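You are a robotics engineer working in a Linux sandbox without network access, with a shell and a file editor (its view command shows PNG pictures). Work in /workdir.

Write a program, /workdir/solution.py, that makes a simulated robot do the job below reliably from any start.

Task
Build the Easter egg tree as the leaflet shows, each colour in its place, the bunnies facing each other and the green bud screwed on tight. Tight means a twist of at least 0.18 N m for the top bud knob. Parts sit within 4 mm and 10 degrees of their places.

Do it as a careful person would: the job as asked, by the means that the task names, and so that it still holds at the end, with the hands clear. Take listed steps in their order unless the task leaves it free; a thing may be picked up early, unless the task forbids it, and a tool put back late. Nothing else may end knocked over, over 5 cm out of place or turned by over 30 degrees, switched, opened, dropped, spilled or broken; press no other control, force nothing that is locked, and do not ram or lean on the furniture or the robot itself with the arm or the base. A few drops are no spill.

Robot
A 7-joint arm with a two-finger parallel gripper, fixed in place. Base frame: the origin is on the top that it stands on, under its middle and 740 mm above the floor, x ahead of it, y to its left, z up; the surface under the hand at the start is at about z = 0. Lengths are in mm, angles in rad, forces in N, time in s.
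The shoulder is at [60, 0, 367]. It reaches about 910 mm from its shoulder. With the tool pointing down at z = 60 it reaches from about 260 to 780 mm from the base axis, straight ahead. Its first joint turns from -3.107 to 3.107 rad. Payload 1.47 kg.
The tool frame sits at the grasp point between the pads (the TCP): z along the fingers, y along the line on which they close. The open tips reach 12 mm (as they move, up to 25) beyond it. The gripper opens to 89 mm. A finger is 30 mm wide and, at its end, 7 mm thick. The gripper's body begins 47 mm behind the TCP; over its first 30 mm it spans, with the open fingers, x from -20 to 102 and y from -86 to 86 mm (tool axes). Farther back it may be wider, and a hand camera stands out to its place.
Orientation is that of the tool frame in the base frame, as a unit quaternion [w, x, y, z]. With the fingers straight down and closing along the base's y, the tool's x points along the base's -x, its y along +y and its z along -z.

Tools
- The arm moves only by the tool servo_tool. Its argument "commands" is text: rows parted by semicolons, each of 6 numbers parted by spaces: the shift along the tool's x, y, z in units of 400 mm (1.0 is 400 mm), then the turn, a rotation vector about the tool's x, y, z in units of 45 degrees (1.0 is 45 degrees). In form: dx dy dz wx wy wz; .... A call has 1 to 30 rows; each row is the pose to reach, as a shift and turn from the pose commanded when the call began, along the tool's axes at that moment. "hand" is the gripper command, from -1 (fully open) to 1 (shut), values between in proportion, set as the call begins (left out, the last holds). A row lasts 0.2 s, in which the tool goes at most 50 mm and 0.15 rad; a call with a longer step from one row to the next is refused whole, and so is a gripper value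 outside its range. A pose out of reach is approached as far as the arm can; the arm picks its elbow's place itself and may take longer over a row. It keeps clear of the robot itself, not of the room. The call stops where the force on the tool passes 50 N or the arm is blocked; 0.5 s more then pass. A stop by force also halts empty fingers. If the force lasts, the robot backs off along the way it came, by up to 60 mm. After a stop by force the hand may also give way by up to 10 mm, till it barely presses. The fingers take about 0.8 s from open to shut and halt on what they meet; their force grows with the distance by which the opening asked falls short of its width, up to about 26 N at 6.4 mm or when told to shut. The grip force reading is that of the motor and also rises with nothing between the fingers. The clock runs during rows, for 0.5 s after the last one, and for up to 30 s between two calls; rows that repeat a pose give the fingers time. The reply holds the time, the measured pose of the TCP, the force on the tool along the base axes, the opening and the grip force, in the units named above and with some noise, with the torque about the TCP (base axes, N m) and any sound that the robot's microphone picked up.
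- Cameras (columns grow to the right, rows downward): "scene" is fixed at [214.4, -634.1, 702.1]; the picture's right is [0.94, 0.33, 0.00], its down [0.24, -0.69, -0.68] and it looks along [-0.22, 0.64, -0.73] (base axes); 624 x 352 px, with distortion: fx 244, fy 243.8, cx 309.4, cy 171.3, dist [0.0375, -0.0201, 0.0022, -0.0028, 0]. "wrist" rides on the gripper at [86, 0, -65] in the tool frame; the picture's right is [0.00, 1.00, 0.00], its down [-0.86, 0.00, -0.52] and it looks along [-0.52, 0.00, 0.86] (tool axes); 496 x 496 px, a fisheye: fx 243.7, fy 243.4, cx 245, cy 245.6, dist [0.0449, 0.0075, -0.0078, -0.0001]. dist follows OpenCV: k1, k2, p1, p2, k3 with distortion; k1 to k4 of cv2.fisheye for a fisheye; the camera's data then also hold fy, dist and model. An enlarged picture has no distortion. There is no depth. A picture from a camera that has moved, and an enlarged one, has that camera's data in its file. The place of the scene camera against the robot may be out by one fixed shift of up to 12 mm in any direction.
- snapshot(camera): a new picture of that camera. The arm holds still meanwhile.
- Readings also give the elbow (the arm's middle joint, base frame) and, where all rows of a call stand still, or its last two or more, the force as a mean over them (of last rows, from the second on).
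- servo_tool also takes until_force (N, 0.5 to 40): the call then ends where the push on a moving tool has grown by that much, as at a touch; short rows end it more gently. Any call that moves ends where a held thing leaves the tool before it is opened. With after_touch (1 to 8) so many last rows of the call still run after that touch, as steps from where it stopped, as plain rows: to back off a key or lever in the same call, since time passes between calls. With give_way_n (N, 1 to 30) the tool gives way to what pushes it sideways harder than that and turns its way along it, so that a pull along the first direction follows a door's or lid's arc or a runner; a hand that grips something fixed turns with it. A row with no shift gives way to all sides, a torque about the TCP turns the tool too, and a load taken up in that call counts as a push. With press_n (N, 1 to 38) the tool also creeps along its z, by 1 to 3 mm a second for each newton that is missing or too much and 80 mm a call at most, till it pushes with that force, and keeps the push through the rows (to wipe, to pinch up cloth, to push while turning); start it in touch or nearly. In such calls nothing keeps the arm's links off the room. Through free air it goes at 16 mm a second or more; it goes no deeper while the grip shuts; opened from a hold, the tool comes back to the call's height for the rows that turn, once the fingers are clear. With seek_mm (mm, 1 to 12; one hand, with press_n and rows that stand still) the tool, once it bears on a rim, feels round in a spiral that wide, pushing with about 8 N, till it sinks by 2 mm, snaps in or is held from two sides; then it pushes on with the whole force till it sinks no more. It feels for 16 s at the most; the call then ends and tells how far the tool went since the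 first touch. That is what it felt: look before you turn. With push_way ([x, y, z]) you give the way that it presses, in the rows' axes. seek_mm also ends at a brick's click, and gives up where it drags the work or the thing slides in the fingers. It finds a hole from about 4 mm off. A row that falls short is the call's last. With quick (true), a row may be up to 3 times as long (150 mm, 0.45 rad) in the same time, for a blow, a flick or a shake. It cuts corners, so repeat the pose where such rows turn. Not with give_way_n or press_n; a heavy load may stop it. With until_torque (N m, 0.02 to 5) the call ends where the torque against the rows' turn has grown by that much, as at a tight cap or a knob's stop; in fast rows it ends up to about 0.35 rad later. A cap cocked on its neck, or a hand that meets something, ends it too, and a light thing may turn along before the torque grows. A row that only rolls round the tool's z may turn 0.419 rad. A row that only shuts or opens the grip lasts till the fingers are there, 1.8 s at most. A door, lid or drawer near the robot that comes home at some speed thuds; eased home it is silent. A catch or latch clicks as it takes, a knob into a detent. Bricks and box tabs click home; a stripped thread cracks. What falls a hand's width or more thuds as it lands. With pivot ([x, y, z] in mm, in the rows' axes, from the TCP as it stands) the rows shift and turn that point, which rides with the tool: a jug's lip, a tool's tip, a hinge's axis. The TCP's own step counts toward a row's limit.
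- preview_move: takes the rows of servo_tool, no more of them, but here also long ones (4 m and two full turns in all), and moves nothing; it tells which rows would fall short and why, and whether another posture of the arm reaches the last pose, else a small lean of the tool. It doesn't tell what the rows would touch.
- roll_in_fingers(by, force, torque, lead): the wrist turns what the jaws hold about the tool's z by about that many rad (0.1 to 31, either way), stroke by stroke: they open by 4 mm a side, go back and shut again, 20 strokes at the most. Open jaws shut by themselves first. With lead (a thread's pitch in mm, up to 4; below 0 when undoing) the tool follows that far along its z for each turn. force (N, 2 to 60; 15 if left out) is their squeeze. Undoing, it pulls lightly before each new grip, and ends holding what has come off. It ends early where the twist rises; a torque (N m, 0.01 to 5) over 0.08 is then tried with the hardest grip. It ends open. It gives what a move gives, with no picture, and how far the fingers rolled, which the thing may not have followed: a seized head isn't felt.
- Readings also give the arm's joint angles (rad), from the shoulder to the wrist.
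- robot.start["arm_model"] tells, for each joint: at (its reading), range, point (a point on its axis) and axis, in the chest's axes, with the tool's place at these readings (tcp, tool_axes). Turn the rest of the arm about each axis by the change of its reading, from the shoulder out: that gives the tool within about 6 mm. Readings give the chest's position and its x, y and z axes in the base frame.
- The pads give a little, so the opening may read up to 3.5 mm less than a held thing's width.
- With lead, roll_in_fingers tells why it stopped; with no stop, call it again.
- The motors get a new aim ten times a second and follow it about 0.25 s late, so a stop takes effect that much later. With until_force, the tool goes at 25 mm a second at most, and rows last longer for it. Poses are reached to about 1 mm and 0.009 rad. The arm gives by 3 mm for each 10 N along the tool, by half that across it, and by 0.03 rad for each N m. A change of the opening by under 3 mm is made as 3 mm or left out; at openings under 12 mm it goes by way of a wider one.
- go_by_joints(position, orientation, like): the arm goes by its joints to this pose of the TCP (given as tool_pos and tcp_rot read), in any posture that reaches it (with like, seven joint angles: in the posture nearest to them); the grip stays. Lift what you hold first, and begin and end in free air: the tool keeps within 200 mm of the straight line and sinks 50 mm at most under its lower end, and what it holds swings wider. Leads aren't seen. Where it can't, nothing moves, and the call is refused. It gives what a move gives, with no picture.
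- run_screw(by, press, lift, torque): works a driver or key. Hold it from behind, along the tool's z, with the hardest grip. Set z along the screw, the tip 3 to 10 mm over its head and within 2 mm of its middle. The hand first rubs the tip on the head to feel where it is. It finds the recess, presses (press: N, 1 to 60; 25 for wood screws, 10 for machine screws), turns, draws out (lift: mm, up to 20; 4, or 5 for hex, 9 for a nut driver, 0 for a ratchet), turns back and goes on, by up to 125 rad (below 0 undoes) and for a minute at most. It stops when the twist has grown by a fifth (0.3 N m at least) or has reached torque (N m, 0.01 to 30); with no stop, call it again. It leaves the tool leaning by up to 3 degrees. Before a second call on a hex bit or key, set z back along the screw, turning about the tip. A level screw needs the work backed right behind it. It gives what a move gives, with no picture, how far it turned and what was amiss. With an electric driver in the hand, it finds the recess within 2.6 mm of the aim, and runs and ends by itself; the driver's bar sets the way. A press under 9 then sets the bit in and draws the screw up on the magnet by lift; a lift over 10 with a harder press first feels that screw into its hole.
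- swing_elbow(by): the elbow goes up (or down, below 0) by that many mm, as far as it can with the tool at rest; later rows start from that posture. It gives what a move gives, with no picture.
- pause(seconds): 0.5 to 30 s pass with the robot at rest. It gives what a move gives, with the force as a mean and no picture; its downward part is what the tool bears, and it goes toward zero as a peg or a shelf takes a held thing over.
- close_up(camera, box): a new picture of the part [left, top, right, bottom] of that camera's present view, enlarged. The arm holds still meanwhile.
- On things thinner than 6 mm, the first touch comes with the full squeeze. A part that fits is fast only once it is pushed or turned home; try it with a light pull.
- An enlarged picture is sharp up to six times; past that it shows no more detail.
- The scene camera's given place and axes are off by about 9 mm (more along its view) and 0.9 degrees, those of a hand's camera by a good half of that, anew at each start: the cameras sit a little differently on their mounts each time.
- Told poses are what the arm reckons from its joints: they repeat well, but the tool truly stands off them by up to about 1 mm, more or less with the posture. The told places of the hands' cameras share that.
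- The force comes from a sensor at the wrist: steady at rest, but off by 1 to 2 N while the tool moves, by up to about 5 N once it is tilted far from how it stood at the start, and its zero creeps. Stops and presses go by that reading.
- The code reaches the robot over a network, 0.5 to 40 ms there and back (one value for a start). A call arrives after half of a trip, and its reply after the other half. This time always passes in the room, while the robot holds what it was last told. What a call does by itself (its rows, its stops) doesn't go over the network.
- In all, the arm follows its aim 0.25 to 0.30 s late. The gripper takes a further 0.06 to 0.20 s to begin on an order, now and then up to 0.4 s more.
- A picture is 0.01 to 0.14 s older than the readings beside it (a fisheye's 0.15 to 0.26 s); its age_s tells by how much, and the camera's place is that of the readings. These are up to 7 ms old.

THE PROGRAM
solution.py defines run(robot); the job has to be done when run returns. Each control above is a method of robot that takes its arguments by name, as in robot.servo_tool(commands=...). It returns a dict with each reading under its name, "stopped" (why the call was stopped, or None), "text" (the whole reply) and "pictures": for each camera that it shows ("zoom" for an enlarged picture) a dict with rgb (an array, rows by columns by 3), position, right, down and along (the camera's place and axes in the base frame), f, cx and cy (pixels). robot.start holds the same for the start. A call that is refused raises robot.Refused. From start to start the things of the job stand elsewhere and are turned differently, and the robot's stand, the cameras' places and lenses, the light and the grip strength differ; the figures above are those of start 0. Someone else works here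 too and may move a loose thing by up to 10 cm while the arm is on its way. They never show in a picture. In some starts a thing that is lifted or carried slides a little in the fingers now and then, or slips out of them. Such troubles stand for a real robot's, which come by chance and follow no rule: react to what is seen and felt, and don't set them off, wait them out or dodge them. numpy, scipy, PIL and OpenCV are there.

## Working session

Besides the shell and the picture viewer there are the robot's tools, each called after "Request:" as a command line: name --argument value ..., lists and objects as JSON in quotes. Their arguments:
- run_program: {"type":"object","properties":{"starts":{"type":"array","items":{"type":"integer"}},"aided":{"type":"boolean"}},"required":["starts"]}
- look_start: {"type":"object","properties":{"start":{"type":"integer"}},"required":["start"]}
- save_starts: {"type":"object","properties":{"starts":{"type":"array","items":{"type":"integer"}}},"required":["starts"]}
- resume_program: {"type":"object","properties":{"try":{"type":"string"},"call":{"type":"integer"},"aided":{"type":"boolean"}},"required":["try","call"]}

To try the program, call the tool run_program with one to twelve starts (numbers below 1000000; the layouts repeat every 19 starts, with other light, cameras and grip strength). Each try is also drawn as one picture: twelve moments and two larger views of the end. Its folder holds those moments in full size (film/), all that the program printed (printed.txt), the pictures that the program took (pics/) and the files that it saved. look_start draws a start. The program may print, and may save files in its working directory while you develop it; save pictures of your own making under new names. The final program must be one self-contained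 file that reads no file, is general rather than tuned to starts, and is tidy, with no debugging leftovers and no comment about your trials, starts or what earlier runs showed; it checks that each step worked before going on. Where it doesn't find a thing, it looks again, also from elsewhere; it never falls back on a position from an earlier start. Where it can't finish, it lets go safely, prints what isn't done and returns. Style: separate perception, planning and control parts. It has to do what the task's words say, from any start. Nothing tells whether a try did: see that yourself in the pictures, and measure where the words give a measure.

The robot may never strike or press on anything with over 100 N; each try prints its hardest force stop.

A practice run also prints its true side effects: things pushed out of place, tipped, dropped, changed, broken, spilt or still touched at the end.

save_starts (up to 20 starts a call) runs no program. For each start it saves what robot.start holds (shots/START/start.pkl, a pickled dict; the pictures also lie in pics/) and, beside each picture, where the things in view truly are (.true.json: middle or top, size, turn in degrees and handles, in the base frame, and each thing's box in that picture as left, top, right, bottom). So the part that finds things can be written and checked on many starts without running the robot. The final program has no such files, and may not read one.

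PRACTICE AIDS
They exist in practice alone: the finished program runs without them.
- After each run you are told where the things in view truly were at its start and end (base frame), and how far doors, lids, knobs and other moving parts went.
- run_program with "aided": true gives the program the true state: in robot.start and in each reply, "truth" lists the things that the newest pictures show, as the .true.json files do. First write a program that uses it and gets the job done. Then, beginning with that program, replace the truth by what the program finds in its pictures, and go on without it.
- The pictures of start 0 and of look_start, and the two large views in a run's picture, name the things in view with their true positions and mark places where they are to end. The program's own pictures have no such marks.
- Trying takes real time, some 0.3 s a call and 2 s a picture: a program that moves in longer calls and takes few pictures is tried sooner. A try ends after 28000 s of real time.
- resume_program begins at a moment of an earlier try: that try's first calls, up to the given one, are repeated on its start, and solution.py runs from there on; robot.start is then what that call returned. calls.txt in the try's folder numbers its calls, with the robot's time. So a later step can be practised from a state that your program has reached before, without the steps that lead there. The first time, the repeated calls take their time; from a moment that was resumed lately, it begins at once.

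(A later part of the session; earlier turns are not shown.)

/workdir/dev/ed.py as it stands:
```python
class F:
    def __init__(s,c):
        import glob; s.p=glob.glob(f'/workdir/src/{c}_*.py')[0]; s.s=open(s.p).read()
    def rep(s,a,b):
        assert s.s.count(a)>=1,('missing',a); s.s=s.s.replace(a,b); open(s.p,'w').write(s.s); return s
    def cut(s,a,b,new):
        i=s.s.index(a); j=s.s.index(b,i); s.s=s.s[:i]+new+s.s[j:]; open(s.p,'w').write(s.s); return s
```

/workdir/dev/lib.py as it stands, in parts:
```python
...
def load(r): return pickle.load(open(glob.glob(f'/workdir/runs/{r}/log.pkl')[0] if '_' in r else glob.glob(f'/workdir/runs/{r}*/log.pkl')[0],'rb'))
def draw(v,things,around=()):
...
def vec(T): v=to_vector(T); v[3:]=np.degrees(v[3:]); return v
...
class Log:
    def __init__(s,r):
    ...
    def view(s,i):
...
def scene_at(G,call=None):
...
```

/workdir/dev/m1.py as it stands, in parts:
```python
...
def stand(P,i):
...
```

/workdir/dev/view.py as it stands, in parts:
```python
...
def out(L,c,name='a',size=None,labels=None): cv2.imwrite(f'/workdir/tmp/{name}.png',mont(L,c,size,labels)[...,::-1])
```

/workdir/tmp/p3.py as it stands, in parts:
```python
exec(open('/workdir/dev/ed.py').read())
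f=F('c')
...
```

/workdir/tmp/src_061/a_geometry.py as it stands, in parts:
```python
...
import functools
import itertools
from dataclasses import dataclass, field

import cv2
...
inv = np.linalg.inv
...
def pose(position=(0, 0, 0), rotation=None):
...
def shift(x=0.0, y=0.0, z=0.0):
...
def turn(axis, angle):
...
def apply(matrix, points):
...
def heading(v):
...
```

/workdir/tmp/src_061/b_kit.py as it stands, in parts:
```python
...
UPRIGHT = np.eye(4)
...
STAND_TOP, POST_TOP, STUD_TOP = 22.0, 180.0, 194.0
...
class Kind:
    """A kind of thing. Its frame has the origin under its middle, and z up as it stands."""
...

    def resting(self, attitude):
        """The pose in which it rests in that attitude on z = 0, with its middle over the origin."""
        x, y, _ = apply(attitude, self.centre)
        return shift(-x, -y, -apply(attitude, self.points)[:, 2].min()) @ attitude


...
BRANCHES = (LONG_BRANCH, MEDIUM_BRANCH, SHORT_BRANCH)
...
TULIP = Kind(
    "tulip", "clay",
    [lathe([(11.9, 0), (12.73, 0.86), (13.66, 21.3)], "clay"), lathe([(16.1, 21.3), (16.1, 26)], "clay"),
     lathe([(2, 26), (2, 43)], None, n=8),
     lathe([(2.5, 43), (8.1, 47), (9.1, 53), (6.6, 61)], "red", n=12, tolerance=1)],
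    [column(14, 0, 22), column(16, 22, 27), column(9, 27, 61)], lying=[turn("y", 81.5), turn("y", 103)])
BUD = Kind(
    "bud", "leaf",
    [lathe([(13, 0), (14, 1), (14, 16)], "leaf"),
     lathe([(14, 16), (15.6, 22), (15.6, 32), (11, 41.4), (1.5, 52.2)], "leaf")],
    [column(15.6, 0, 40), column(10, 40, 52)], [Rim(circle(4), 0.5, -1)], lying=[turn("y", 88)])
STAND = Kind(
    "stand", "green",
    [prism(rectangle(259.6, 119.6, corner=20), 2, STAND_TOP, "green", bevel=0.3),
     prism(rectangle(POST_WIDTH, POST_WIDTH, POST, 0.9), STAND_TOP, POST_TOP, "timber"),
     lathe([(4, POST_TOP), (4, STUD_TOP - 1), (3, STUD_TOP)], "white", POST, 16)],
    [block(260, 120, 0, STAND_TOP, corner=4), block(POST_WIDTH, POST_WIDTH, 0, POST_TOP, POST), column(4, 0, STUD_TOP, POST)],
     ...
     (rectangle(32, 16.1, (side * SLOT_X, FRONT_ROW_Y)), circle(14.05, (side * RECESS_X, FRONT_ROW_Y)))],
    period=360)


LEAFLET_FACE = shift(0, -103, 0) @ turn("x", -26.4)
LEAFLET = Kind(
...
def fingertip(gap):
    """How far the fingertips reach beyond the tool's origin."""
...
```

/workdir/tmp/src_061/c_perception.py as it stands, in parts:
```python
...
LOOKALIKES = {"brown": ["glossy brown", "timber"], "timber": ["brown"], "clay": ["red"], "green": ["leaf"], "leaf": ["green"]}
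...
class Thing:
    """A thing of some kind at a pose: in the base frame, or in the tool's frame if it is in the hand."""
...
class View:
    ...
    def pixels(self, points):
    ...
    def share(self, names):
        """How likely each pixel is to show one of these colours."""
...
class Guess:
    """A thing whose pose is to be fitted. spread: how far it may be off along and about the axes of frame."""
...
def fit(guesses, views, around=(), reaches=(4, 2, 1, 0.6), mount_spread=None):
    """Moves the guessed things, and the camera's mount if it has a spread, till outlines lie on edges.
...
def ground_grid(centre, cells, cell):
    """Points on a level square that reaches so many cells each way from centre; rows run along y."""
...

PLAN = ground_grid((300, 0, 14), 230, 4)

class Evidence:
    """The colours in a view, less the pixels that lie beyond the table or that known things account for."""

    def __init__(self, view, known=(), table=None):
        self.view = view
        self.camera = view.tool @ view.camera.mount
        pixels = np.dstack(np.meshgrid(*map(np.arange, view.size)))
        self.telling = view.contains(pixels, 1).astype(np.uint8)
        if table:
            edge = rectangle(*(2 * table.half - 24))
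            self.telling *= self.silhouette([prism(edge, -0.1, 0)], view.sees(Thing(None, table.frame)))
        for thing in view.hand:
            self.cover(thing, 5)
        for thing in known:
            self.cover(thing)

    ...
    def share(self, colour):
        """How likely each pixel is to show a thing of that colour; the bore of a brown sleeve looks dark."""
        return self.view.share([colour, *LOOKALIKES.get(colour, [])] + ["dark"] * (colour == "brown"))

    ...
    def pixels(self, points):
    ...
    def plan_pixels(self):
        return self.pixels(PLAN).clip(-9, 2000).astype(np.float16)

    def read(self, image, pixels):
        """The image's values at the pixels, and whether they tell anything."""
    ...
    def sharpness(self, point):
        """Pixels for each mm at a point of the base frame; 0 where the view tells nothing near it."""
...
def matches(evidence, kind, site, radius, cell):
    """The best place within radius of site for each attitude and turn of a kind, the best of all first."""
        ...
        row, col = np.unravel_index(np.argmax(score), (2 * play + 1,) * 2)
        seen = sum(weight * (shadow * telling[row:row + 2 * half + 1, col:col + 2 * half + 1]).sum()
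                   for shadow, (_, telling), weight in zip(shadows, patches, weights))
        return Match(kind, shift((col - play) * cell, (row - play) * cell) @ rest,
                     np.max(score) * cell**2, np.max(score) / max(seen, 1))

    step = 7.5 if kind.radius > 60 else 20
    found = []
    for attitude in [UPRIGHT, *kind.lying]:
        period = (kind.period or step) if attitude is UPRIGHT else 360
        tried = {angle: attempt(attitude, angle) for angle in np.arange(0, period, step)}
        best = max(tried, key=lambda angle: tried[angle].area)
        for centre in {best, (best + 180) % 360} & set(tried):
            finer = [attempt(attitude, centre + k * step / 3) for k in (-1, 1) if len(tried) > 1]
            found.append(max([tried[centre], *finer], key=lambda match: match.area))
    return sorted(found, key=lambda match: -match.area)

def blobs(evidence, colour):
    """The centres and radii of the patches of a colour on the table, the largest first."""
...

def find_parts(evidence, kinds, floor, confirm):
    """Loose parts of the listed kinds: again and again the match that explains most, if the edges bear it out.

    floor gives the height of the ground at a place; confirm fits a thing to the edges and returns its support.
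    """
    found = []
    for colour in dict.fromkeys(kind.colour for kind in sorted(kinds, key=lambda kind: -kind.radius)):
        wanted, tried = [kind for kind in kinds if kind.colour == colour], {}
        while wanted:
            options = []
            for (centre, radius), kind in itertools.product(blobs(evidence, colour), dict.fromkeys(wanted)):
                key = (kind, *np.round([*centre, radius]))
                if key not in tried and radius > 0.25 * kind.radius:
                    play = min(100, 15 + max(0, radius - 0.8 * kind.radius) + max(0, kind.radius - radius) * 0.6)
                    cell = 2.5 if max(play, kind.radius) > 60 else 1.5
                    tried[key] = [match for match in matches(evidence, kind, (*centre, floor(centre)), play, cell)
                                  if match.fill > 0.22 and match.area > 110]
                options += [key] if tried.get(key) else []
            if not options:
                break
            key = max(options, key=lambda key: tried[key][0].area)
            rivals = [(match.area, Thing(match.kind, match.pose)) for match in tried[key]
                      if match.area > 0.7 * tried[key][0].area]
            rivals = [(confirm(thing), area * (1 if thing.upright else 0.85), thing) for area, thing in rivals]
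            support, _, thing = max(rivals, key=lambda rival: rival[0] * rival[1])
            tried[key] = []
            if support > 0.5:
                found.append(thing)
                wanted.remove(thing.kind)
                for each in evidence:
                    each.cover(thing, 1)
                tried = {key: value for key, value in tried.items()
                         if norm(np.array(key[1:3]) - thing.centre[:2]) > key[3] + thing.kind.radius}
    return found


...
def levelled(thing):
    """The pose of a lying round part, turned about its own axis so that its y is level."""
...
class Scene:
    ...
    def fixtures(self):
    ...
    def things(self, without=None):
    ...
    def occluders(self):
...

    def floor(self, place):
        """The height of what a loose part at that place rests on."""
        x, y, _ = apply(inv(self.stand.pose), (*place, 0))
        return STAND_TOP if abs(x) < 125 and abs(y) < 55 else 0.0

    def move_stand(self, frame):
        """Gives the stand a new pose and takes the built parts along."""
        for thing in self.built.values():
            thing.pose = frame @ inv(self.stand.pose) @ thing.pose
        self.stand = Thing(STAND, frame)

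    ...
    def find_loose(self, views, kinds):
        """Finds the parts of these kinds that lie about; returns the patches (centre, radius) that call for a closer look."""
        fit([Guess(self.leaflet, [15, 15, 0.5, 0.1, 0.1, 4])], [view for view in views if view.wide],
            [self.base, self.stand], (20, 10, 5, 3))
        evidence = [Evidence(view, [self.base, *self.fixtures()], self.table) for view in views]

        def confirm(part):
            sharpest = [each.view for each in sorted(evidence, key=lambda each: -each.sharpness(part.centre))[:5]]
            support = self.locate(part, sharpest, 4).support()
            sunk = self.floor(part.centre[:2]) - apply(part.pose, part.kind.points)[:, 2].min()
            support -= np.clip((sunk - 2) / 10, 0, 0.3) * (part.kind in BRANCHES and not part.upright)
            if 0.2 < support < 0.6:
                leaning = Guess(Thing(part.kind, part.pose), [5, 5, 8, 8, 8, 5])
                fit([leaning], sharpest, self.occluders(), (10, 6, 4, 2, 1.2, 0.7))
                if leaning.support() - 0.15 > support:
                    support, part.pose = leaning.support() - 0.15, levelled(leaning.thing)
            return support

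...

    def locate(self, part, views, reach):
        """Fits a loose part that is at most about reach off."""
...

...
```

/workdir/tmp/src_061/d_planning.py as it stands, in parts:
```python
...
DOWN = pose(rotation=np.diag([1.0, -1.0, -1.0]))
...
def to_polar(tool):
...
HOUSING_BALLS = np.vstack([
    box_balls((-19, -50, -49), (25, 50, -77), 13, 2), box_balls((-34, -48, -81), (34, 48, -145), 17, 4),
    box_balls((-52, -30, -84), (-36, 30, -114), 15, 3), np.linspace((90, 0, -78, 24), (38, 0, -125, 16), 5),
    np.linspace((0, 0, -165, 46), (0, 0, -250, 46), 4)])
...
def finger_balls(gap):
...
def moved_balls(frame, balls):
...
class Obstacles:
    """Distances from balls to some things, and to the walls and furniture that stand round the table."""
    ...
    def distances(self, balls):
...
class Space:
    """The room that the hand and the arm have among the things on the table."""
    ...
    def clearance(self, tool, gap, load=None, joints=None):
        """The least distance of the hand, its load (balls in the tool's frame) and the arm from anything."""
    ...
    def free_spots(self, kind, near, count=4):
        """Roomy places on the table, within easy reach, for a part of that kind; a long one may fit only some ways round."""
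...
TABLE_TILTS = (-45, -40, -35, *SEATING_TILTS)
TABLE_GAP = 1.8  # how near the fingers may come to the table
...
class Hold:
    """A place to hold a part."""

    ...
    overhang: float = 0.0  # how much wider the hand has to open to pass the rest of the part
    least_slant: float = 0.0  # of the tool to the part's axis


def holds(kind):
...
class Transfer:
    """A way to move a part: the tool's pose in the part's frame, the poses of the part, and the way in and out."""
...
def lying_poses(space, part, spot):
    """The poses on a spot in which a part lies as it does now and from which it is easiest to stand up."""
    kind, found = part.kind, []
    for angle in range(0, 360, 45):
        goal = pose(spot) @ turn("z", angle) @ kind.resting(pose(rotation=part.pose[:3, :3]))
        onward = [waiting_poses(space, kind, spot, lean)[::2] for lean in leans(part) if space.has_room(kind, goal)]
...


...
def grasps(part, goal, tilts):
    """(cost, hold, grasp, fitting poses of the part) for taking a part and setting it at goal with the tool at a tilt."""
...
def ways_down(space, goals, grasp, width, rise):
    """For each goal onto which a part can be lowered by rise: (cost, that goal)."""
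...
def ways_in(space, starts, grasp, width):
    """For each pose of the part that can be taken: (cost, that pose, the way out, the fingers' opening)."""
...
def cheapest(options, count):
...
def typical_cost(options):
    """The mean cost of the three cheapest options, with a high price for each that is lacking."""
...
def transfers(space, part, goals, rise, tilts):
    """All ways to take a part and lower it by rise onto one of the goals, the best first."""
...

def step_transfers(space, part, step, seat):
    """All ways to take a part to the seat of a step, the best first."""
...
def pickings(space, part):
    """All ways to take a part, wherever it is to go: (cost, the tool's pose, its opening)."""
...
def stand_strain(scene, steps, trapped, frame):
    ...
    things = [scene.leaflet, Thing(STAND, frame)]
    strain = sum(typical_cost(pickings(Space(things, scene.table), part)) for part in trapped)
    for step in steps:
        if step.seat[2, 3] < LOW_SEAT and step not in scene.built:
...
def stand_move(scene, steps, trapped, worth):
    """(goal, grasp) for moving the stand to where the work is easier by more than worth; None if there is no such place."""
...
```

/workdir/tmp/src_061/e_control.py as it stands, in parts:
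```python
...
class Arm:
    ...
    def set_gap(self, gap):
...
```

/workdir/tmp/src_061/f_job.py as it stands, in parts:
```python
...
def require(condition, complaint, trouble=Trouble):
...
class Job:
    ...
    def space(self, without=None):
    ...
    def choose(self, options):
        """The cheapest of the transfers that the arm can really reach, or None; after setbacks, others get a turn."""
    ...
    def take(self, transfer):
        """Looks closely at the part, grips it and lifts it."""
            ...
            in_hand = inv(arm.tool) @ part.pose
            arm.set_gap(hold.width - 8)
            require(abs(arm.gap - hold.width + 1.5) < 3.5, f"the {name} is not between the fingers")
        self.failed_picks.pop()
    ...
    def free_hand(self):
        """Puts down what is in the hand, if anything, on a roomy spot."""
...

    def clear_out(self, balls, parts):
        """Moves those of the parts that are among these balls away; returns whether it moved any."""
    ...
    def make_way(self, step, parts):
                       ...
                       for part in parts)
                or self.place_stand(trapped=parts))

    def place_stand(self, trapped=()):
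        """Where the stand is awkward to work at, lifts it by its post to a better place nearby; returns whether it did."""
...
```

```bash
cd /workdir && cat src/e_control.py; cat dev/h_again.py dev/h_drop.py dev/make.py
```

```text
# ======================================================================================
# Control
# ======================================================================================


class Trouble(Exception):
    """A move or a check went otherwise than planned."""


class Misheld(Trouble):
    """The part in the hand cannot be seated as it is held."""


class Cramped(Trouble):
    """The arm could not follow a move in the posture that it was in."""


class Arm:
    """Moves the hand and takes its pictures. tool is the hand's pose, in the frame that the pictures are told in."""

    ROWS_A_CALL = 20

    def __init__(self, robot):
        self.robot, self.camera = robot, Camera()
        self.offset = np.zeros(3)
        self.held, self.grip_gap, self.release_gap = None, 0.0, 0.0
        self.read(robot.start)
        self.lens = self.wide_view().picture

    def read(self, reply):
        w, x, y, z = reply["tcp_rot"]
        self.told = np.array(reply["tool_pos"], float)
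        self.tool = pose(self.told + self.offset, Rotation.from_quat([x, y, z, w]).as_matrix())
        self.joints = np.array(reply["joint angles"], float)
        self.gap, self.squeeze, self.torque = reply["finger_gap"], reply["grip_force"], np.array(reply["ft_torque"])
        return reply

    @property
    def polar(self):
        polar, winding = to_polar(self.tool), np.degrees(self.joints[6] + self.joints[4] * np.cos(self.joints[5]))
        polar[3] = wrap(polar[3] + winding) - winding
        return polar

    @property
    def load(self):
        return moved_balls(self.held.pose, part_balls(self.held.kind)) if self.held else None

    # ---- Pictures -------------------------------------------------------------------------------

    def note_view(self, picture):
        view = View(self.camera, picture, self.gap, self.held)
        self.tool, self.offset = view.tool, view.tool[:3, 3] - self.told
        return view

    def wide_view(self):
        return self.note_view(self.robot.snapshot(camera="wrist")["pictures"]["wrist"])

    def enlarged_view(self, centre, half):
        size = np.array(self.lens["rgb"].shape[1::-1])
        centre = np.clip(centre, half + 1, size - half - 1)
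        box = [int(value) for value in np.r_[centre - half, centre + half]]
        return self.note_view(self.robot.close_up(camera="wrist", box=box)["pictures"]["zoom"])

    def view_of(self, points, margin=6):
        """An enlarged view that takes in these points of the base frame."""
        local = apply(inv(self.tool @ self.camera.mount), points)
        pixels = project(self.lens, np.vstack([local + sign * margin * axis for sign in (-1, 1) for axis in np.eye(3)[:2]]))
        return self.enlarged_view((pixels.min(0) + pixels.max(0)) / 2, np.clip(np.ptp(pixels, axis=0).max() / 2, 42, 120))

    # ---- Moves ----------------------------------------------------------------------------------

    @staticmethod
    def rows(moves):
        vectors = np.array([to_vector(move) for move in moves])
        for last, this in itertools.pairwise(vectors[:, 3:]):
            if norm(this - last) > np.pi:  # past half a turn, the turn goes on the same way
                this -= 2 * np.pi * unit(this)
        return ";".join(" ".join(f"{value:.6f}" for value in row) for row in vectors / np.repeat([400, np.pi / 4], 3))

    def command(self, name, **arguments):
        """Calls one of the robot's moving controls; returns why it was stopped, if it was."""
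        try:
            reply = self.read(getattr(self.robot, name)(**arguments))
        except self.robot.Refused as refusal:
            raise Trouble(f"a move was refused: {refusal}") from refusal
        if self.held and (self.gap < self.grip_gap - 5 or "left the tool" in (reply["stopped"] or "")):
            lost, self.held = self.held, None
            raise Trouble(f"the {lost.kind.name} has slipped out of the hand")
        return reply["stopped"]

    def servo(self, moves, **options):
        """Runs moves that are given in the tool's frame."""
        return self.command("servo_tool", commands=self.rows(moves), **options)

    def follow(self, tools, **options):
        """Goes through poses in free air and comes to rest at the last."""
        for first in range(0, len(tools), self.ROWS_A_CALL):
            part = tools[first:first + self.ROWS_A_CALL]
            stopped = self.servo([inv(self.tool) @ tool for tool in part + part[-1:] * 2], **options)
            if stopped:
                raise (Cramped if "robot's body" in stopped else Trouble)(f"a move was stopped: {stopped}")
            if norm(self.tool[:3, 3] - part[-1][:3, 3]) > 6:
                raise Cramped("a move fell short")

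    def line_to(self, tool, step=12.0, **options):
        change = to_vector(inv(self.tool) @ tool)
        count = int(max(norm(change[:3]) / step, norm(change[3:]) / 0.06)) + 1
        self.follow([self.tool @ from_vector(change * (i + 1) / count) for i in range(count)], **options)

    def settle_at(self, tool):
        """Goes the short way to a pose. The arm ignores tiny steps, so each correction is a small hop."""
        self.line_to(tool, 6)
        for _ in range(3):
            miss = to_vector(inv(tool) @ self.tool)
            if norm(self.tool[:2, 3] - tool[:2, 3]) > 0.25 or np.degrees(norm(miss[3:])) > 0.3:
                self.follow([shift(0, 0, 2.5) @ tool, tool])

    def raise_elbow(self):
        """The elbow drifts as the arm moves; this brings it back to where the planner expects it."""
        plain = likely_posture(self.tool)
        drop = 0 if plain is None else skeleton(plain)[1][2] - skeleton(self.joints)[1][2]
        if drop > 20:
            self.command("swing_elbow", by=float(min(drop, 400)))

    def can_follow(self, places, then=()):
        """Whether the arm can go through these polar places and then through those poses."""
        tools = [tool for a, b in itertools.pairwise([self.polar, *places]) for tool in polar_line(a, b, 160, 40)]
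        try:
            reply = self.robot.preview_move(commands=self.rows([inv(self.tool) @ tool for tool in [*tools, *then]]))
        except self.robot.Refused:
            return False
        return "would fall short" not in reply

    def sweep(self, places, space=None, then=()):
        """Goes through polar places; returns whether it got there, in a posture from which the poses of then are safe."""
        legs = [polar_line(a, b, 32, 7) for a, b in itertools.pairwise([self.polar, *places])]
        tools = [tool for leg in legs for tool in leg + leg[-1:]]
        while tools:
            part = tools[:self.ROWS_A_CALL]
            count = space.free_run(self.joints, part) if space else len(part)
            if count < len(part):  # stop early, so that the elbow can be put right first
                count -= count // 3
            if not count:
                return False
            try:
                self.follow(tools[:count])
            except Cramped:
                return False
            self.raise_elbow()
            del tools[:count]
        ahead = [tool for last in then for tool in polar_line(self.polar, to_polar(last), 15, 7)]
        return not space or space.free_run(self.joints, ahead) == len(ahead)

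    def try_sweep(self, places):
        """Goes through polar places, without regard to the room, if they are in reach; returns whether it did."""
        return self.can_follow(places) and self.sweep(places)

    def take_route(self, space, goal, then=()):
        """Goes to a polar place on a free route; returns whether it got there."""
        options = itertools.islice(routes(space, self.polar, goal, self.gap, self.load), 6)
        places = next((places for places in options if self.can_follow(places, then)), None)
        return places is not None and self.sweep(places, space, then)

    def rise(self, space):
        """Goes straight up as far as it can: that way is free even if things round the hand have been moved."""
        polar, places = self.polar, []
        floor = min(space.clearance(self.tool, self.gap, self.load) - 1, 8)
        for height in np.arange(polar[2] + 15, 300, 15):
            place = np.r_[polar[:2], height, polar[3:]]
            joints = likely_posture(from_polar(place))
            if joints is None or space.clearance(from_polar(place), self.gap, self.load, joints) < floor:
                break
            places.append(place)
        highest = next((place for place in places[::-3] if self.can_follow([place])), None)
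        if highest is not None:
            self.sweep([highest], space)

    def unwind(self, space):
        """Rises into free air and, if the arm has wound itself up, takes it by its joints to a plain posture."""
        if not any(self.take_route(space, hub) for hub in hubs(self.polar)) and self.tool[2, 3] < 280:
            return
        for attempt in range(4):
            if abs(self.joints[[2, 4]]).max() < 1.3:
                return
            with contextlib.suppress(Trouble):
                for chain in unwinding_ways(space, self.joints, self.gap, self.load)[attempt:attempt + 1]:
                    for joints in chain:
                        tool = tool_at(joints)
                        x, y, z, w = Rotation.from_matrix(tool[:3, :3]).as_quat()
                        self.command("go_by_joints", position=tool[:3, 3].tolist(), orientation=[w, x, y, z],
                                     like=joints.tolist())

    def try_travel(self, space, tool, then=()):
        """Goes to a pose on a free route, if need be unwinding the wrist on the way; returns whether it did."""
        if abs(self.joints[4]) < 2.3 and self.take_route(space, to_polar(tool), then):
            return True
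        for _ in range(2):
            self.unwind(space)
            before = self.joints
            if self.take_route(space, to_polar(tool), then):
                return True
            if self.joints is before:
                break
        return False

    def travel(self, space, tool, then=()):
        if not self.try_travel(space, tool, then):
            raise Trouble("there is no free route")

    def feel(self, way, steps, force, **options):
        """Goes along a way of the base frame in these steps till something resists; returns whether it did."""
        along = self.tool[:3, :3].T @ way
        for first in range(0, len(steps), 28):
            distances = np.cumsum(steps[first:first + 28])
            if self.servo([pose(along * distance) for distance in distances], until_force=force, **options):
                return True
        return False

    def roll(self, home, opening, **options):
        """Turns what is between the fingers, then winds the open hand back to home; returns whether the twist rose."""
        stopped = self.command("roll_in_fingers", **options)
        self.set_gap(opening)
        if not self.sweep([to_polar(home)]):
            raise Trouble("the hand cannot turn back")
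        self.settle_at(home)
        return "twist" in (stopped or "")

    def twist(self):
        """Grips hard, turns on a little about the tool's axis and opens again; returns the torque that held against it."""

        def torques(move, count):
            for _ in range(count):
                self.servo(move)
                yield self.torque @ self.tool[:3, 2]

        gap, at_rest = self.gap, np.mean(list(torques([UPRIGHT] * 2, 3)))
        self.set_gap(0)
        strongest = sorted(torques([turn("z", 1.5)], 8))[:3]
        self.set_gap(gap)
        return at_rest - np.mean(strongest)

    @contextlib.contextmanager
    def way_back(self):
        """If what follows goes wrong, the hand comes straight back to where it is now."""
        tool, gap = self.tool, self.gap
        try:
            yield
        except Trouble:
            if not self.held:
                self.set_gap(max(gap, self.gap))
            self.line_to(tool, 5)
            raise

    def set_gap(self, gap):
        self.servo([UPRIGHT] * 3, hand=float(np.clip(1 - 2 * gap / WIDEST_GAP, -1, 1)))

def DEV_HOOK(job):
    job.look_round(); job.setbacks = 1; job.back_off(Trouble())
    job.run()

DROPS = [('blue egg', 65), ('long sleeve', 65), ('white bunny', 65), ('short sleeve', 70), ('brown bunny', -45), ('purple egg', 60), ('tulip', 70)]
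def DEV_HOOK(job):
    job.look_round(); arm, scene = job.arm, job.scene; job.setbacks = 1
    for name, tilt in DROPS:
        try:
            part = next(p for p in scene.loose if p.kind.name == name and not hasattr(p, 'dropped')); space = job.space(part)
            spots = space.free_spots(part.kind, part.centre); spots = sorted(spots, key=lambda s: -min(space.room.table.margin(s), 200))
            t = job.choose(transfers(space, part, waiting_poses(space, part.kind, spots[0], UPRIGHT), 40, (0, -25) if tilt > 0 else (45,))); job.take(t)
            p = to_polar(t.goal @ t.grasp); p[2] = 46; p[4] = 65 if tilt > 0 else -30
            for spin in (p[3], 0, 90, -90):
                p[3] = spin
                if arm.try_travel(job.space(), from_polar(p)): break
            held = arm.held; arm.held = None; arm.set_gap(arm.gap + 12); arm.line_to(shift(0, 0, 60) @ arm.tool)
            p = Thing(held.kind, t.goal); p.dropped = 1; scene.loose.append(p); note('DROPPED', name, t.goal[:3, 3], 'from', arm.tool[2, 3])
        except Exception as e: note('dropfail', name, repr(e))
    job.SETBACKS_IN_A_ROW = 4; job.setbacks = 0
    job.run()
"""make.py [final] | [resume RUN CALL] [hook FILE]"""
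import glob,sys,pickle,numpy as np
a=sys.argv[1:]; s=''.join(open(f).read() for f in sorted(glob.glob('/workdir/src/[a-f]_*.py')))
if 'final' not in a:
    res='None'
    if 'resume' in a:
        i=a.index('resume'); L=pickle.load(open(sorted(glob.glob(f'/workdir/runs/{a[i+1]}*/log.pkl'))[0],'rb')); print(sorted(L['states']))
        res='__import__("pickle").loads(%r)'%pickle.dumps(L['states'][int(a[i+2])])
    s+='\nRESUME = '+res+'\nDEV_HOOK = lambda job: job.run()\n'+open('/workdir/dev/suffix.py').read()
    if 'hook' in a: s+=open(a[a.index('hook')+1]).read()
compile(s,'solution.py','exec'); open('/workdir/solution.py','w').write(s)
```

```bash
cd /workdir && cat > tmp/e1.py <<'E'
exec(open('/workdir/dev/ed.py').read())
F('b').rep('''    def resting(self, attitude):''','''    def attitudes(self, propped=False):
        """The turns that give its ways of resting on level ground, or also those of leaning on something."""
        found = [UPRIGHT, *self.lying]
        if propped and not self.period:
            found += [turn("y", angle) for angle in (20, 40, 60, 120, 140, 160, 179)]
        elif propped and self.period == 360:
            found += [turn(axis, angle) @ side for side in self.lying[:2] for axis in "xy" for angle in (-55, -28, 28, 55)]
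        return found

    def resting(self, attitude):''').rep('''    period=360)


LEAFLET_FACE''','''    period=360)
BARE_POST = Kind("post", "timber", STAND.solids[1:])

LEAFLET_FACE''')
c=F('c')
c.rep('''PLAN = ground_grid((300, 0, 14), 230, 4)''','''PLAN = ground_grid((300, 0, 0), 230, 4)''')
c.rep('''    def __init__(self, view, known=(), table=None):
        self.view = view
''','''    def __init__(self, view, known=(), table=None, raised=False):
        """With raised, it is for things that may lie on the stand or lean on something."""
        self.view, self.raised = view, raised
''')
c.rep('''        return self.view.share([colour, *LOOKALIKES.get(colour, [])] + ["dark"] * (colour == "brown"))''',
'''        names = [colour, *LOOKALIKES.get(colour, [])] + ["dark"] * (colour == "brown")
        return self.view.share([name for name in names if not self.raised or name not in ("green", "dark")])''')
c.rep('''self.pixels(PLAN).clip''','''self.pixels(PLAN + [0, 0, 32 if self.raised else 14]).clip''')
c.rep('''    for attitude in [UPRIGHT, *kind.lying]:''','''    for attitude in kind.attitudes(evidence[0].raised):''')
c.rep('''def find_parts(evidence, kinds, floor, confirm):''','''def find_parts(evidence, kinds, floors, confirm):''')
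c.rep('''    floor gives the height of the ground at a place; confirm''','''    floors gives the heights that the ground may have at a place; confirm''')
c.rep('''                    tried[key] = [match for match in matches(evidence, kind, (*centre, floor(centre)), play, cell)
                                  if match.fill > 0.22 and match.area > 110]''','''                    tried[key] = [match for z in floors(centre) for match in matches(evidence, kind, (*centre, z), play, cell)
                                  if match.fill > 0.22 and match.area > 110]
                    tried[key].sort(key=lambda match: -match.area)''')
c.rep('''for match in tried[key]
                      if match.area > 0.7 * tried[key][0].area]''','''for match in tried[key][:12]
                      if match.area > 0.7 * tried[key][0].area]''')
c.cut('''    def floor(self, place):''','''    def move_stand''','''    def floors(self, place):
        """The heights of what a loose part at that place may rest on: the table, the stand, or near its edge either."""
        beyond = (abs(apply(inv(self.stand.pose), (*place, 0))[:2]) - STAND.blocks[0].half[:2]).max()
        return [0.0] * int(beyond > -35) + [STAND_TOP] * int(beyond < 15)

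''')
c.cut('''        evidence = [Evidence(view, [self.base, *self.fixtures()], self.table) for view in views]

        def confirm''','''    def locate(''','''        self.loose, patches = [], []
        for raised in (False, True):
            known = [self.base, *self.things(self.stand), Thing(BARE_POST if raised else STAND, self.stand.pose)]
            evidence = [Evidence(view, known, self.table, raised) for view in views]
            found = find_parts(evidence, kinds, self.floors if raised else lambda _: [0], functools.partial(self.confirm, evidence))
            self.loose += found
            kinds = list((Counter(kinds) - Counter(part.kind for part in found)).elements())
            patches += [(part.centre, part.kind.radius) for part in found if raised or not (part.upright or part.kind is BUD)]
            if not kinds:
                return patches
        return patches + [(np.array([*centre, 22]), kind.radius) for kind in dict.fromkeys(kinds)
                          for centre, _ in blobs(evidence, kind.colour)[:2]]

    def confirm(self, evidence, part):
        """Fits a part that was found by its colour, if need be as leaning; returns its support."""
        views = [each.view for each in sorted(evidence, key=lambda each: -each.sharpness(part.centre))[:5]]
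        support = self.locate(part, views, 4).support()
        sunk = -apply(part.pose, part.kind.points)[:, 2].min()
        support -= np.clip((sunk - 2) / 10, 0, 0.3) * (part.kind in BRANCHES and not part.upright)
        if 0.2 < support < 0.6 or evidence[0].raised:
            leaning = Guess(Thing(part.kind, part.pose), [5, 5, 8, 8, 8, 5])
            fit([leaning], views, self.occluders(), (10, 6, 4, 2, 1.2, 0.7))
            handicap = 0.05 if evidence[0].raised else 0.15
            if leaning.support() - handicap > support:
                support, part.pose = leaning.support() - handicap, levelled(leaning.thing)
        return support

''')
F('a').rep('import itertools\n','import itertools\nfrom collections import Counter\n')
E
python3 tmp/e1.py; grep -n "floor(" src/*.py dev/*.py | head; cat > tmp/t119.py <<'E'
exec(open('/workdir/dev/lib.py').read())
G=Log('061_start119')
idx=[i for i,p in enumerate(G.L['pics']) if 164<p['call']<=235]
S=scene_at(G,235)
kinds=[s.kind for s in S.steps if s not in S.built]
cf=S.confirm
def spy(e,p):
    r=cf(e,p)
    if e[0].raised: print(p.kind.name,p.centre,round(np.degrees(np.arccos(p.pose[2,2]))),round(heading(p.pose[:2,2])),round(r,2))
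    return r
S.confirm=spy
for sel in (idx[:-3],idx):
    t0=time.time(); V=[G.view(i) for i in sel]; print(S.find_loose(V,kinds),len(S.loose),len(kinds),time.time()-t0)
T=[p for p in S.loose if p.kind is TULIP]
pickle.dump(T[0].pose,open('/workdir/tmp/tul.pkl','wb'))
out([draw(v,T,S.occluders()) for v in V[-3:]],3,'a',500)
E
python3 tmp/t119.py
```

```text
tulip [221.24 118.87  26.98] 147 146 0.91
tulip [227.23 114.88  39.87] 24 -37 0.59
tulip [221.48 118.93  27.06] 147 146 0.86
tulip [227.28 114.09  38.98] 32 -46 0.54
tulip [229.69 131.87  22.52] 120 67 0.44
tulip [227.78 113.78  39.68] 34 -46 0.53
tulip [227.25 114.87  40.63] 21 -37 0.49
tulip [232.65 131.45  38.65] 84 67 0.4
tulip [221.55 118.97  27.  ] 147 146 0.84
tulip [237.12 129.02  35.07] 102 51 0.49
tulip [221.53 119.04  26.85] 147 146 0.84
tulip [225.28 135.56  16.17] 103 71 0.41
[(array([221.24, 118.87,  26.98]), np.float64(32.739273052406034))] 18 18 28.801777124404907
tulip [221.41 118.68  27.81] 146 148 0.92
tulip [221.47 118.65  27.76] 147 148 0.85
tulip [228.2  115.11  41.09] 26 -20 0.51
tulip [221.84 118.37  27.91] 149 149 0.8
tulip [222.02 118.23  27.95] 150 149 0.75
tulip [228.1  114.73  39.7 ] 33 -29 0.46
tulip [237.92 106.73  29.81] 129 -42 0.38
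tulip [226.89 113.71  32.39] 168 -93 0.37
tulip [226.67 114.95  42.45] 12 -46 0.45
tulip [221.48 118.66  27.71] 147 148 0.85
tulip [238.09 106.16  31.52] 126 -41 0.35
[(array([221.41, 118.68,  27.81]), np.float64(32.739273052406034))] 18 18 28.930458307266235
```

View /workdir/tmp/a.png

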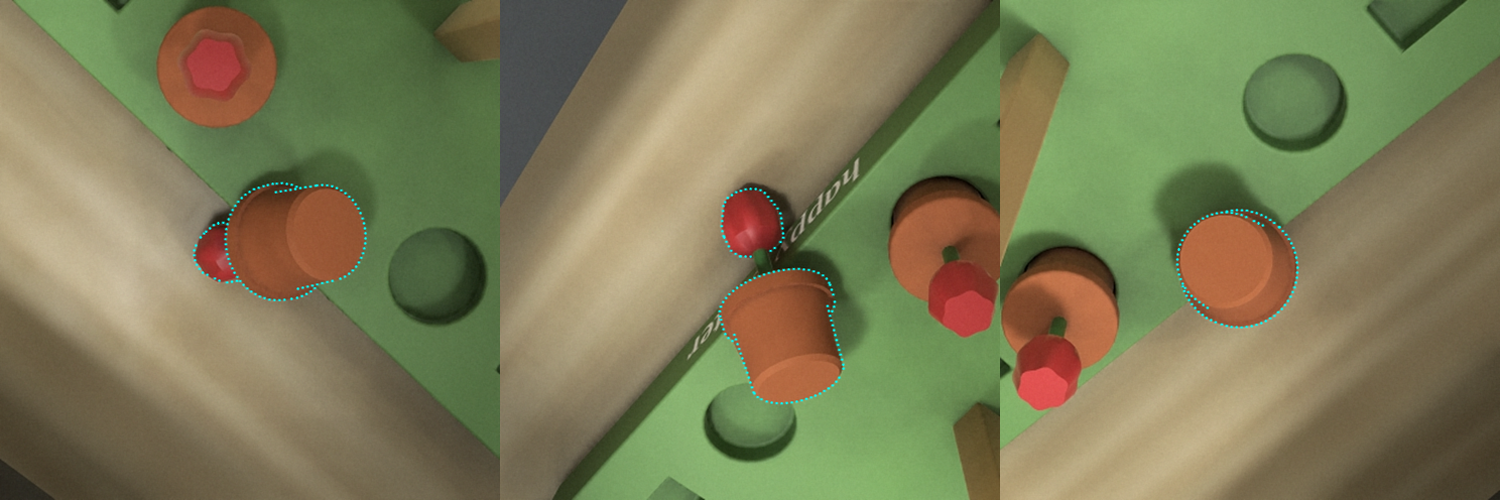

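```bash
cd /workdir && cat > tmp/e2.py <<'E'
exec(open('/workdir/dev/ed.py').read())
c=F('c')
c.rep('''confirm fits a thing to the edges and returns its support.
    """
    found = []''','''confirm fits a thing to the edges and returns its support.
    Returns each part with its support.
    """
    found = {}''')
c.rep('found.append(thing)\n                wanted','found[thing] = support\n                wanted')
c.rep('''            found = find_parts(evidence, kinds, self.floors if raised else lambda _: [0], functools.partial(self.confirm, evidence))
''','''            floors = self.floors if raised else lambda place: [0.0]
            found = find_parts(evidence, kinds, floors, functools.partial(self.confirm, evidence))
            found = [part for part, support in found.items() if raised or part.upright or support > 0.65]
''')
d=F('d')
d.rep('''    """The poses on a spot in which a part lies as it does now and from which it is easiest to stand up."""
    kind, found = part.kind, []
    for angle in range(0, 360, 45):
        goal = pose(spot) @ turn("z", angle) @ kind.resting(pose(rotation=part.pose[:3, :3]))''',
'''    """The poses on a spot in which a part lies about as it does now and from which it is easiest to stand up."""
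    kind, found = part.kind, []
    attitude = max(kind.lying, key=lambda lying: lying[2, :3] @ part.pose[2, :3])
    for angle in range(0, 360, 45):
        goal = pose(spot) @ turn("z", angle) @ kind.resting(pose(rotation=part.pose[:3, :3]) if kind in BRANCHES else attitude)''')
E
python3 tmp/e2.py; cat > tmp/t119b.py <<'E'
exec(open('/workdir/dev/lib.py').read())
G=Log('061_start119'); S=scene_at(G,235)
p=Thing(TULIP,pickle.load(open('/workdir/tmp/tul.pkl','rb'))); sp=Space(S.things(),S.table)
print(apply(inv(S.stand.pose),apply(p.pose,(0,0,23.7))), apply(p.pose,TULIP.points)[:,2].min())
spots=sp.free_spots(TULIP,p.centre); print(spots)
goals=lying_poses(sp,p,spots[0]); print(len(goals))
for c,h,g,st in grasps(p,goals[0],TABLE_TILTS):
    t=st[0]@g; print(round(c,1),to_polar(t),round(sp.clearance(t,39),1),[round(x[0],1) for x in ways_in(sp,st,g,32)],[round(x[0],1) for x in ways_down(sp,goals,g,32,40)])
print([round(t.cost,1) for t in transfers(sp,p,goals,40,TABLE_TILTS)])
E
python3 tmp/t119b.py
```

```text
[  2.54 -56.71  34.4 ] -1.2617264217654238
[array([ 216.37, -335.33,    0.  ]), array([ 119.04, -334.83,    0.  ]), array([  60., -280.,    0.]), array([155.51, 541.64,   0.  ])]
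3
0.0 [ 37.69 198.5   42.81 110.53 -43.48   0.  ] -33.1 [] [np.float64(2.7), np.float64(1.9), np.float64(9.5)]
0.1 [ 37.39 198.89  46.15 110.82 -31.48   0.  ] -37.5 [] [np.float64(4.9), np.float64(5.0), np.float64(3.8)]
0.5 [ 37.34 198.96  46.62 110.88 -18.48   0.  ] -36.9 [] [np.float64(1.4), np.float64(6.4), np.float64(8.6)]
1.0 [ 36.78 199.72  49.71 111.44  -8.48   0.  ] -15.4 [] [np.float64(1.5), np.float64(8.4)]
1.7 [ 36.83 199.64  46.49 111.39   1.52   0.  ] -6.2 [] [np.float64(1.4), np.float64(4.6)]
2.5 [ 36.21 200.51  47.27 112.01  11.52   0.  ] -8.5 [] [np.float64(8.4), np.float64(3.2)]
3.2 [ 35.69 201.25  47.6  112.53  19.52   0.  ] -9.9 [] [np.float64(2.4)]
4.2 [ 35.11 202.11  47.64 113.11  28.52   0.  ] -12.5 [] []
1.7 [ 36.83 199.64  46.49 -68.61  -1.52  -0.  ] -6.2 [] []
1.3 [ 36.39 200.25  50.12 -68.18   3.48   0.  ] -5.3 [] [np.float64(8.7)]
1.0 [ 36.78 199.72  49.71 -68.56   8.48   0.  ] -3.5 [] [np.float64(6.6), np.float64(5.8)]
0.5 [ 37.34 198.96  46.62 -69.12  18.48   0.  ] -4.8 [] [np.float64(0.5), np.float64(9.2), np.float64(4.8)]
0.1 [ 37.39 198.89  46.15 -69.18  31.48   0.  ] -17.4 [] [np.float64(4.6), np.float64(6.4), np.float64(0.0)]
0.0 [ 37.69 198.5   42.81 -69.47  43.48   0.  ] -20.4 [] [np.float64(2.2), np.float64(2.8), np.float64(7.1)]
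0.1 [ 38.61 197.34  41.9  -70.39  55.48  -0.  ] -22.0 [] [np.float64(5.0), np.float64(5.6), np.float64(3.9)]
0.5 [ 38.74 197.18  41.72 -70.52  68.48  -0.  ] -48.7 [] [np.float64(8.8), np.float64(1.4), np.float64(3.8)]
1.0 [ 39.62 196.13  39.79 -71.41  78.48   0.  ] -51.7 [] [np.float64(8.7), np.float64(1.4), np.float64(3.8)]
[]
```

```bash
cd /workdir && cat >> tmp/t119b.py <<'E'
S.loose=[q for q in S.loose if q.kind is not TULIP]+[p]
t0=time.time(); m=stand_move(S,S.steps,[p],4); print(m and vec(inv(S.stand.pose)@m[0]),time.time()-t0, vec(S.stand.pose))
E
python3 tmp/t119b.py | tail -1; python3 dev/make.py resume 061_start119 235 hook dev/h_again.py
```

```text
None 12.369898319244385 [281.2  113.37  -1.04  -0.06   0.12 -95.96]
[97, 134, 235, 352, 462, 575, 693, 803, 916, 918]
```

```bash
cd /workdir && cat > tmp/t119c.py <<'E'
exec(open('/workdir/dev/lib.py').read())
G=Log('061_start119'); S=scene_at(G,235)
p=Thing(TULIP,pickle.load(open('/workdir/tmp/tul.pkl','rb')))
S.loose=[q for q in S.loose if q.kind is not TULIP]+[p]
print('bare',typical_cost(pickings(Space([S.leaflet],S.table),p)),'stand',typical_cost(pickings(Space([S.leaflet,S.stand],S.table),p)),'all',typical_cost(pickings(Space(S.fixtures(),S.table),p)))
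for c,t,o in cheapest(pickings(Space([S.leaflet,S.stand],S.table),p),5): print(c,to_polar(t),o)
ss=stand_strain
def stand_strain(*a):
    r=ss(*a); print(vec(inv(S.stand.pose)@a[-1]),round(r,1)); return r
print(stand_move(S,S.steps,[p],4))
E
python3 tmp/t119c.py
```

```text
bare 1.8913146540411159 stand 30.0 all 30.0
[113.33  82.2    0.22   0.    -0.     0.  ] 31.6
[ 36.67  82.19   0.19  -0.    -0.   -12.  ] 34.1
[ 57.04 127.85   0.29   0.    -0.    12.  ] 40.4
[ 57.04 127.85   0.29  -0.    -0.    25.  ] 34.6
[-9.34 89.51  0.18  0.   -0.    0.  ] 32.8
[36.67 82.19  0.19  0.   -0.    0.  ] 32.1
[-9.34 89.51  0.18  0.   -0.   12.  ] 29.9
[36.67 82.19  0.19  0.   -0.   12.  ] 30.4
[-9.34 89.51  0.18 -0.   -0.   25.  ] 34.5
[113.33  82.2    0.22  -0.    -0.   -12.  ] 31.8
[113.33  82.2    0.22   0.     0.   -25.  ] 34.1
[ 0.  0.  0.  0. -0.  0.] 63.7
None
```

```bash
cd /workdir && cat > tmp/e3.py <<'E'
exec(open('/workdir/dev/ed.py').read())
d=F('d')
d.rep('''    least_slant: float = 0.0  # of the tool to the part's axis
''','''    least_slant: float = 0.0  # of the tool to the part's axis
    slack: float = 0.0  # how much narrower the part may get by turning between the fingers
''')
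d.rep('''def step_transfers(''','''def rough_transfers(space, part):
    """Ways to lift out a small part whose holds are blocked: the fingers close on it at any angle, and it may turn."""
    itself, point, found = Obstacles([part]), holds(part.kind)[0].point, []
    for angle, tilt, aside, depth in itertools.product(range(0, 360, 15), (-35, -15, 0, 20, 40, 60), (0, -8, 8), (11, 5)):
        aim = pose(apply(part.pose, point)) @ turn("z", angle) @ DOWN @ turn("y", tilt)
        tool = aim @ shift(aside, 0, depth - fingertip(30))
        if moved_balls(tool, finger_balls(30))[:, 2].min() - 2 < TABLE_GAP or space.clearance(tool, 30) < 1:
            continue
        width = next((gap for gap in range(28, 68, 2)
                      if itself.distances(moved_balls(tool, np.r_[finger_balls(gap + 4), HOUSING_BALLS])).min() > 1), None)
        if width:
            hold, grasp = Hold(point, width, 0, slack=width - 12), inv(part.pose) @ tool
            cost = width / 2 + abs(aside) / 4 - depth / 3
            found += [Transfer(cost + effort, part, hold, grasp, part.pose, part.pose, way, opening)
                      for effort, _, way, opening in ways_in(space, [part.pose], grasp, width)]
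    return found


def step_transfers(''')
d.rep('''    strain = sum(typical_cost(pickings(Space(things, scene.table), part)) for part in trapped)
''','''    strain = 5 * sum(typical_cost(pickings(Space(things, scene.table), part)) for part in trapped)
''')
f=F('f')
f.rep('''            arm.set_gap(hold.width - 8)
            require(abs(arm.gap - hold.width + 1.5) < 3.5, f"the {name} is not between the fingers")''',
'''            arm.set_gap(hold.width - hold.slack - 8)
            require(-5 - hold.slack < arm.gap - hold.width < 2, f"the {name} is not between the fingers")''')
f.rep('''    def clear_out(self''','''    def fish_out(self, part):
        """Gets a part out of a tight corner by whatever grip there is room for; returns whether it did."""
        transfer = part.kind not in BRANCHES and self.choose(rough_transfers(self.space(part), part))
        if transfer:
            self.take(transfer)
            self.free_hand()
        return bool(transfer)

    def clear_out(self''')
f.rep('''                or self.place_stand(trapped=parts))''','''                or any(self.fish_out(part) for part in parts) or self.place_stand(trapped=parts))''')
E
python3 tmp/e3.py; cat > tmp/t119c.py <<'E'
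exec(open('/workdir/dev/lib.py').read())
G=Log('061_start119'); S=scene_at(G,235)
p=Thing(TULIP,pickle.load(open('/workdir/tmp/tul.pkl','rb')))
t0=time.time(); R=sorted(rough_transfers(Space(S.things(),S.table),p),key=lambda t:t.cost); print(len(R),time.time()-t0)
for t in R[:8]: print(round(t.cost,1),to_polar(t.start@t.grasp),t.hold.width,t.opening,apply(inv(t.grasp),t.hold.point))
E
python3 tmp/t119c.py
```

```text
39 1.3221375942230225
26.6 [ 35.34 201.77  53.45  -5.34   0.    -0.  ] 44 57 [-0.   -0.   19.97]
28.6 [ 35.34 201.77  47.45  -5.34   0.    -0.  ] 44 57 [-0.   -0.   13.97]
29.1 [ 35.34 201.77  53.45   9.66   0.     0.  ] 48 61 [-0.   -0.   19.97]
29.4 [ 35.13 209.74  47.45  -5.13   0.    -0.  ] 44 57 [-8.   -0.   13.97]
29.5 [ 35.13 209.74  53.45  -5.13   0.    -0.  ] 44 57 [-8.   -0.   19.97]
30.4 [ 38.62 192.93  49.51 -53.62  20.    -0.  ] 32 45 [ 8.    0.   19.97]
30.5 [ 35.56 193.81  53.45  -5.56   0.    -0.  ] 44 57 [ 8.   -0.   19.97]
30.9 [ 35.34 201.77  47.45   9.66   0.     0.  ] 48 61 [-0.   -0.   13.97]
```

```bash
cd /workdir && python3 dev/make.py resume 061_start119 235 hook dev/h_again.py
```

```text
[97, 134, 235, 352, 462, 575, 693, 803, 916, 918]
```

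Request:
resume_program --try "061_start119" --call 164

```text
start 119: the program ran to its end; ended at 2367 s after 1381 calls; force stops 0; side effects: none; picture: runs/062_start119/film.png
truly, at the start (base frame, mm): tree stand middle [281.0, 113.0, 97.0], turned -96.0 degrees; short trunk sleeve middle [45.0, 449.0, 11.0], turned -121.0 degrees; long branch middle [429.0, 286.0, 12.0], turned 93.0 degrees; painted egg middle [446.0, -30.0, 21.0], turned 77.0 degrees; painted egg middle [379.0, -213.0, 21.0], turned -159.0 degrees; painted egg middle [181.0, -208.0, 21.0], turned -162.0 degrees; painted egg middle [571.0, -15.0, 21.0], turned -22.0 degrees; long trunk sleeve middle [37.0, 232.0, 25.0], turned -177.0 degrees; medium branch middle [299.0, 400.0, 12.0], turned -4.0 degrees; painted egg middle [354.0, -296.0, 21.0], turned -69.0 degrees; painted egg middle [336.0, -131.0, 21.0], turned 88.0 degrees; long trunk sleeve middle [417.0, 480.0, 25.0], turned -29.0 degrees; short branch middle [258.0, 329.0, 12.0], turned -13.0 degrees; painted egg middle [227.0, -77.0, 21.0], turned 129.0 degrees; painted egg middle [514.0, -217.0, 21.0], turned -19.0 degrees; wooden bunny middle [383.0, -5.0, 38.0], turned -102.0 degrees
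truly, at the end (base frame, mm): tree stand middle [281.0, 113.0, 97.0], turned -96.0 degrees; short trunk sleeve middle [301.0, 111.0, 34.0], turned 83.0 degrees; long branch middle [301.0, 111.0, 56.0], turned 83.0 degrees; painted egg middle [308.0, 170.0, 78.0], turned 167.0 degrees; painted egg middle [294.0, 52.0, 78.0], turned -59.0 degrees; painted egg middle [288.0, 3.0, 78.0], turned 175.0 degrees; painted egg middle [314.0, 218.0, 78.0], turned 122.0 degrees; long trunk sleeve middle [301.0, 111.0, 144.0], turned 176.0 degrees; medium branch middle [301.0, 110.0, 118.0], turned -7.0 degrees; painted egg middle [231.0, 119.0, 140.0], turned -115.0 degrees; painted egg middle [370.0, 101.0, 139.0], turned 83.0 degrees; long trunk sleeve middle [302.0, 110.0, 82.0], turned -64.0 degrees; short branch middle [301.0, 111.0, 180.0], turned 82.0 degrees; painted egg middle [294.0, 55.0, 201.0], turned 71.0 degrees; painted egg middle [309.0, 166.0, 201.0], turned 78.0 degrees; wooden bunny middle [258.0, 206.0, 53.0], turned -96.0 degrees
Setback: there is no free route.
Setback: the short sleeve sits too badly in the hand.
Setback: the long sleeve is stuck on its way home.
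The tree is built and the bud is tight.
1381 calls 378 pics 1175s (robot 796s)
```

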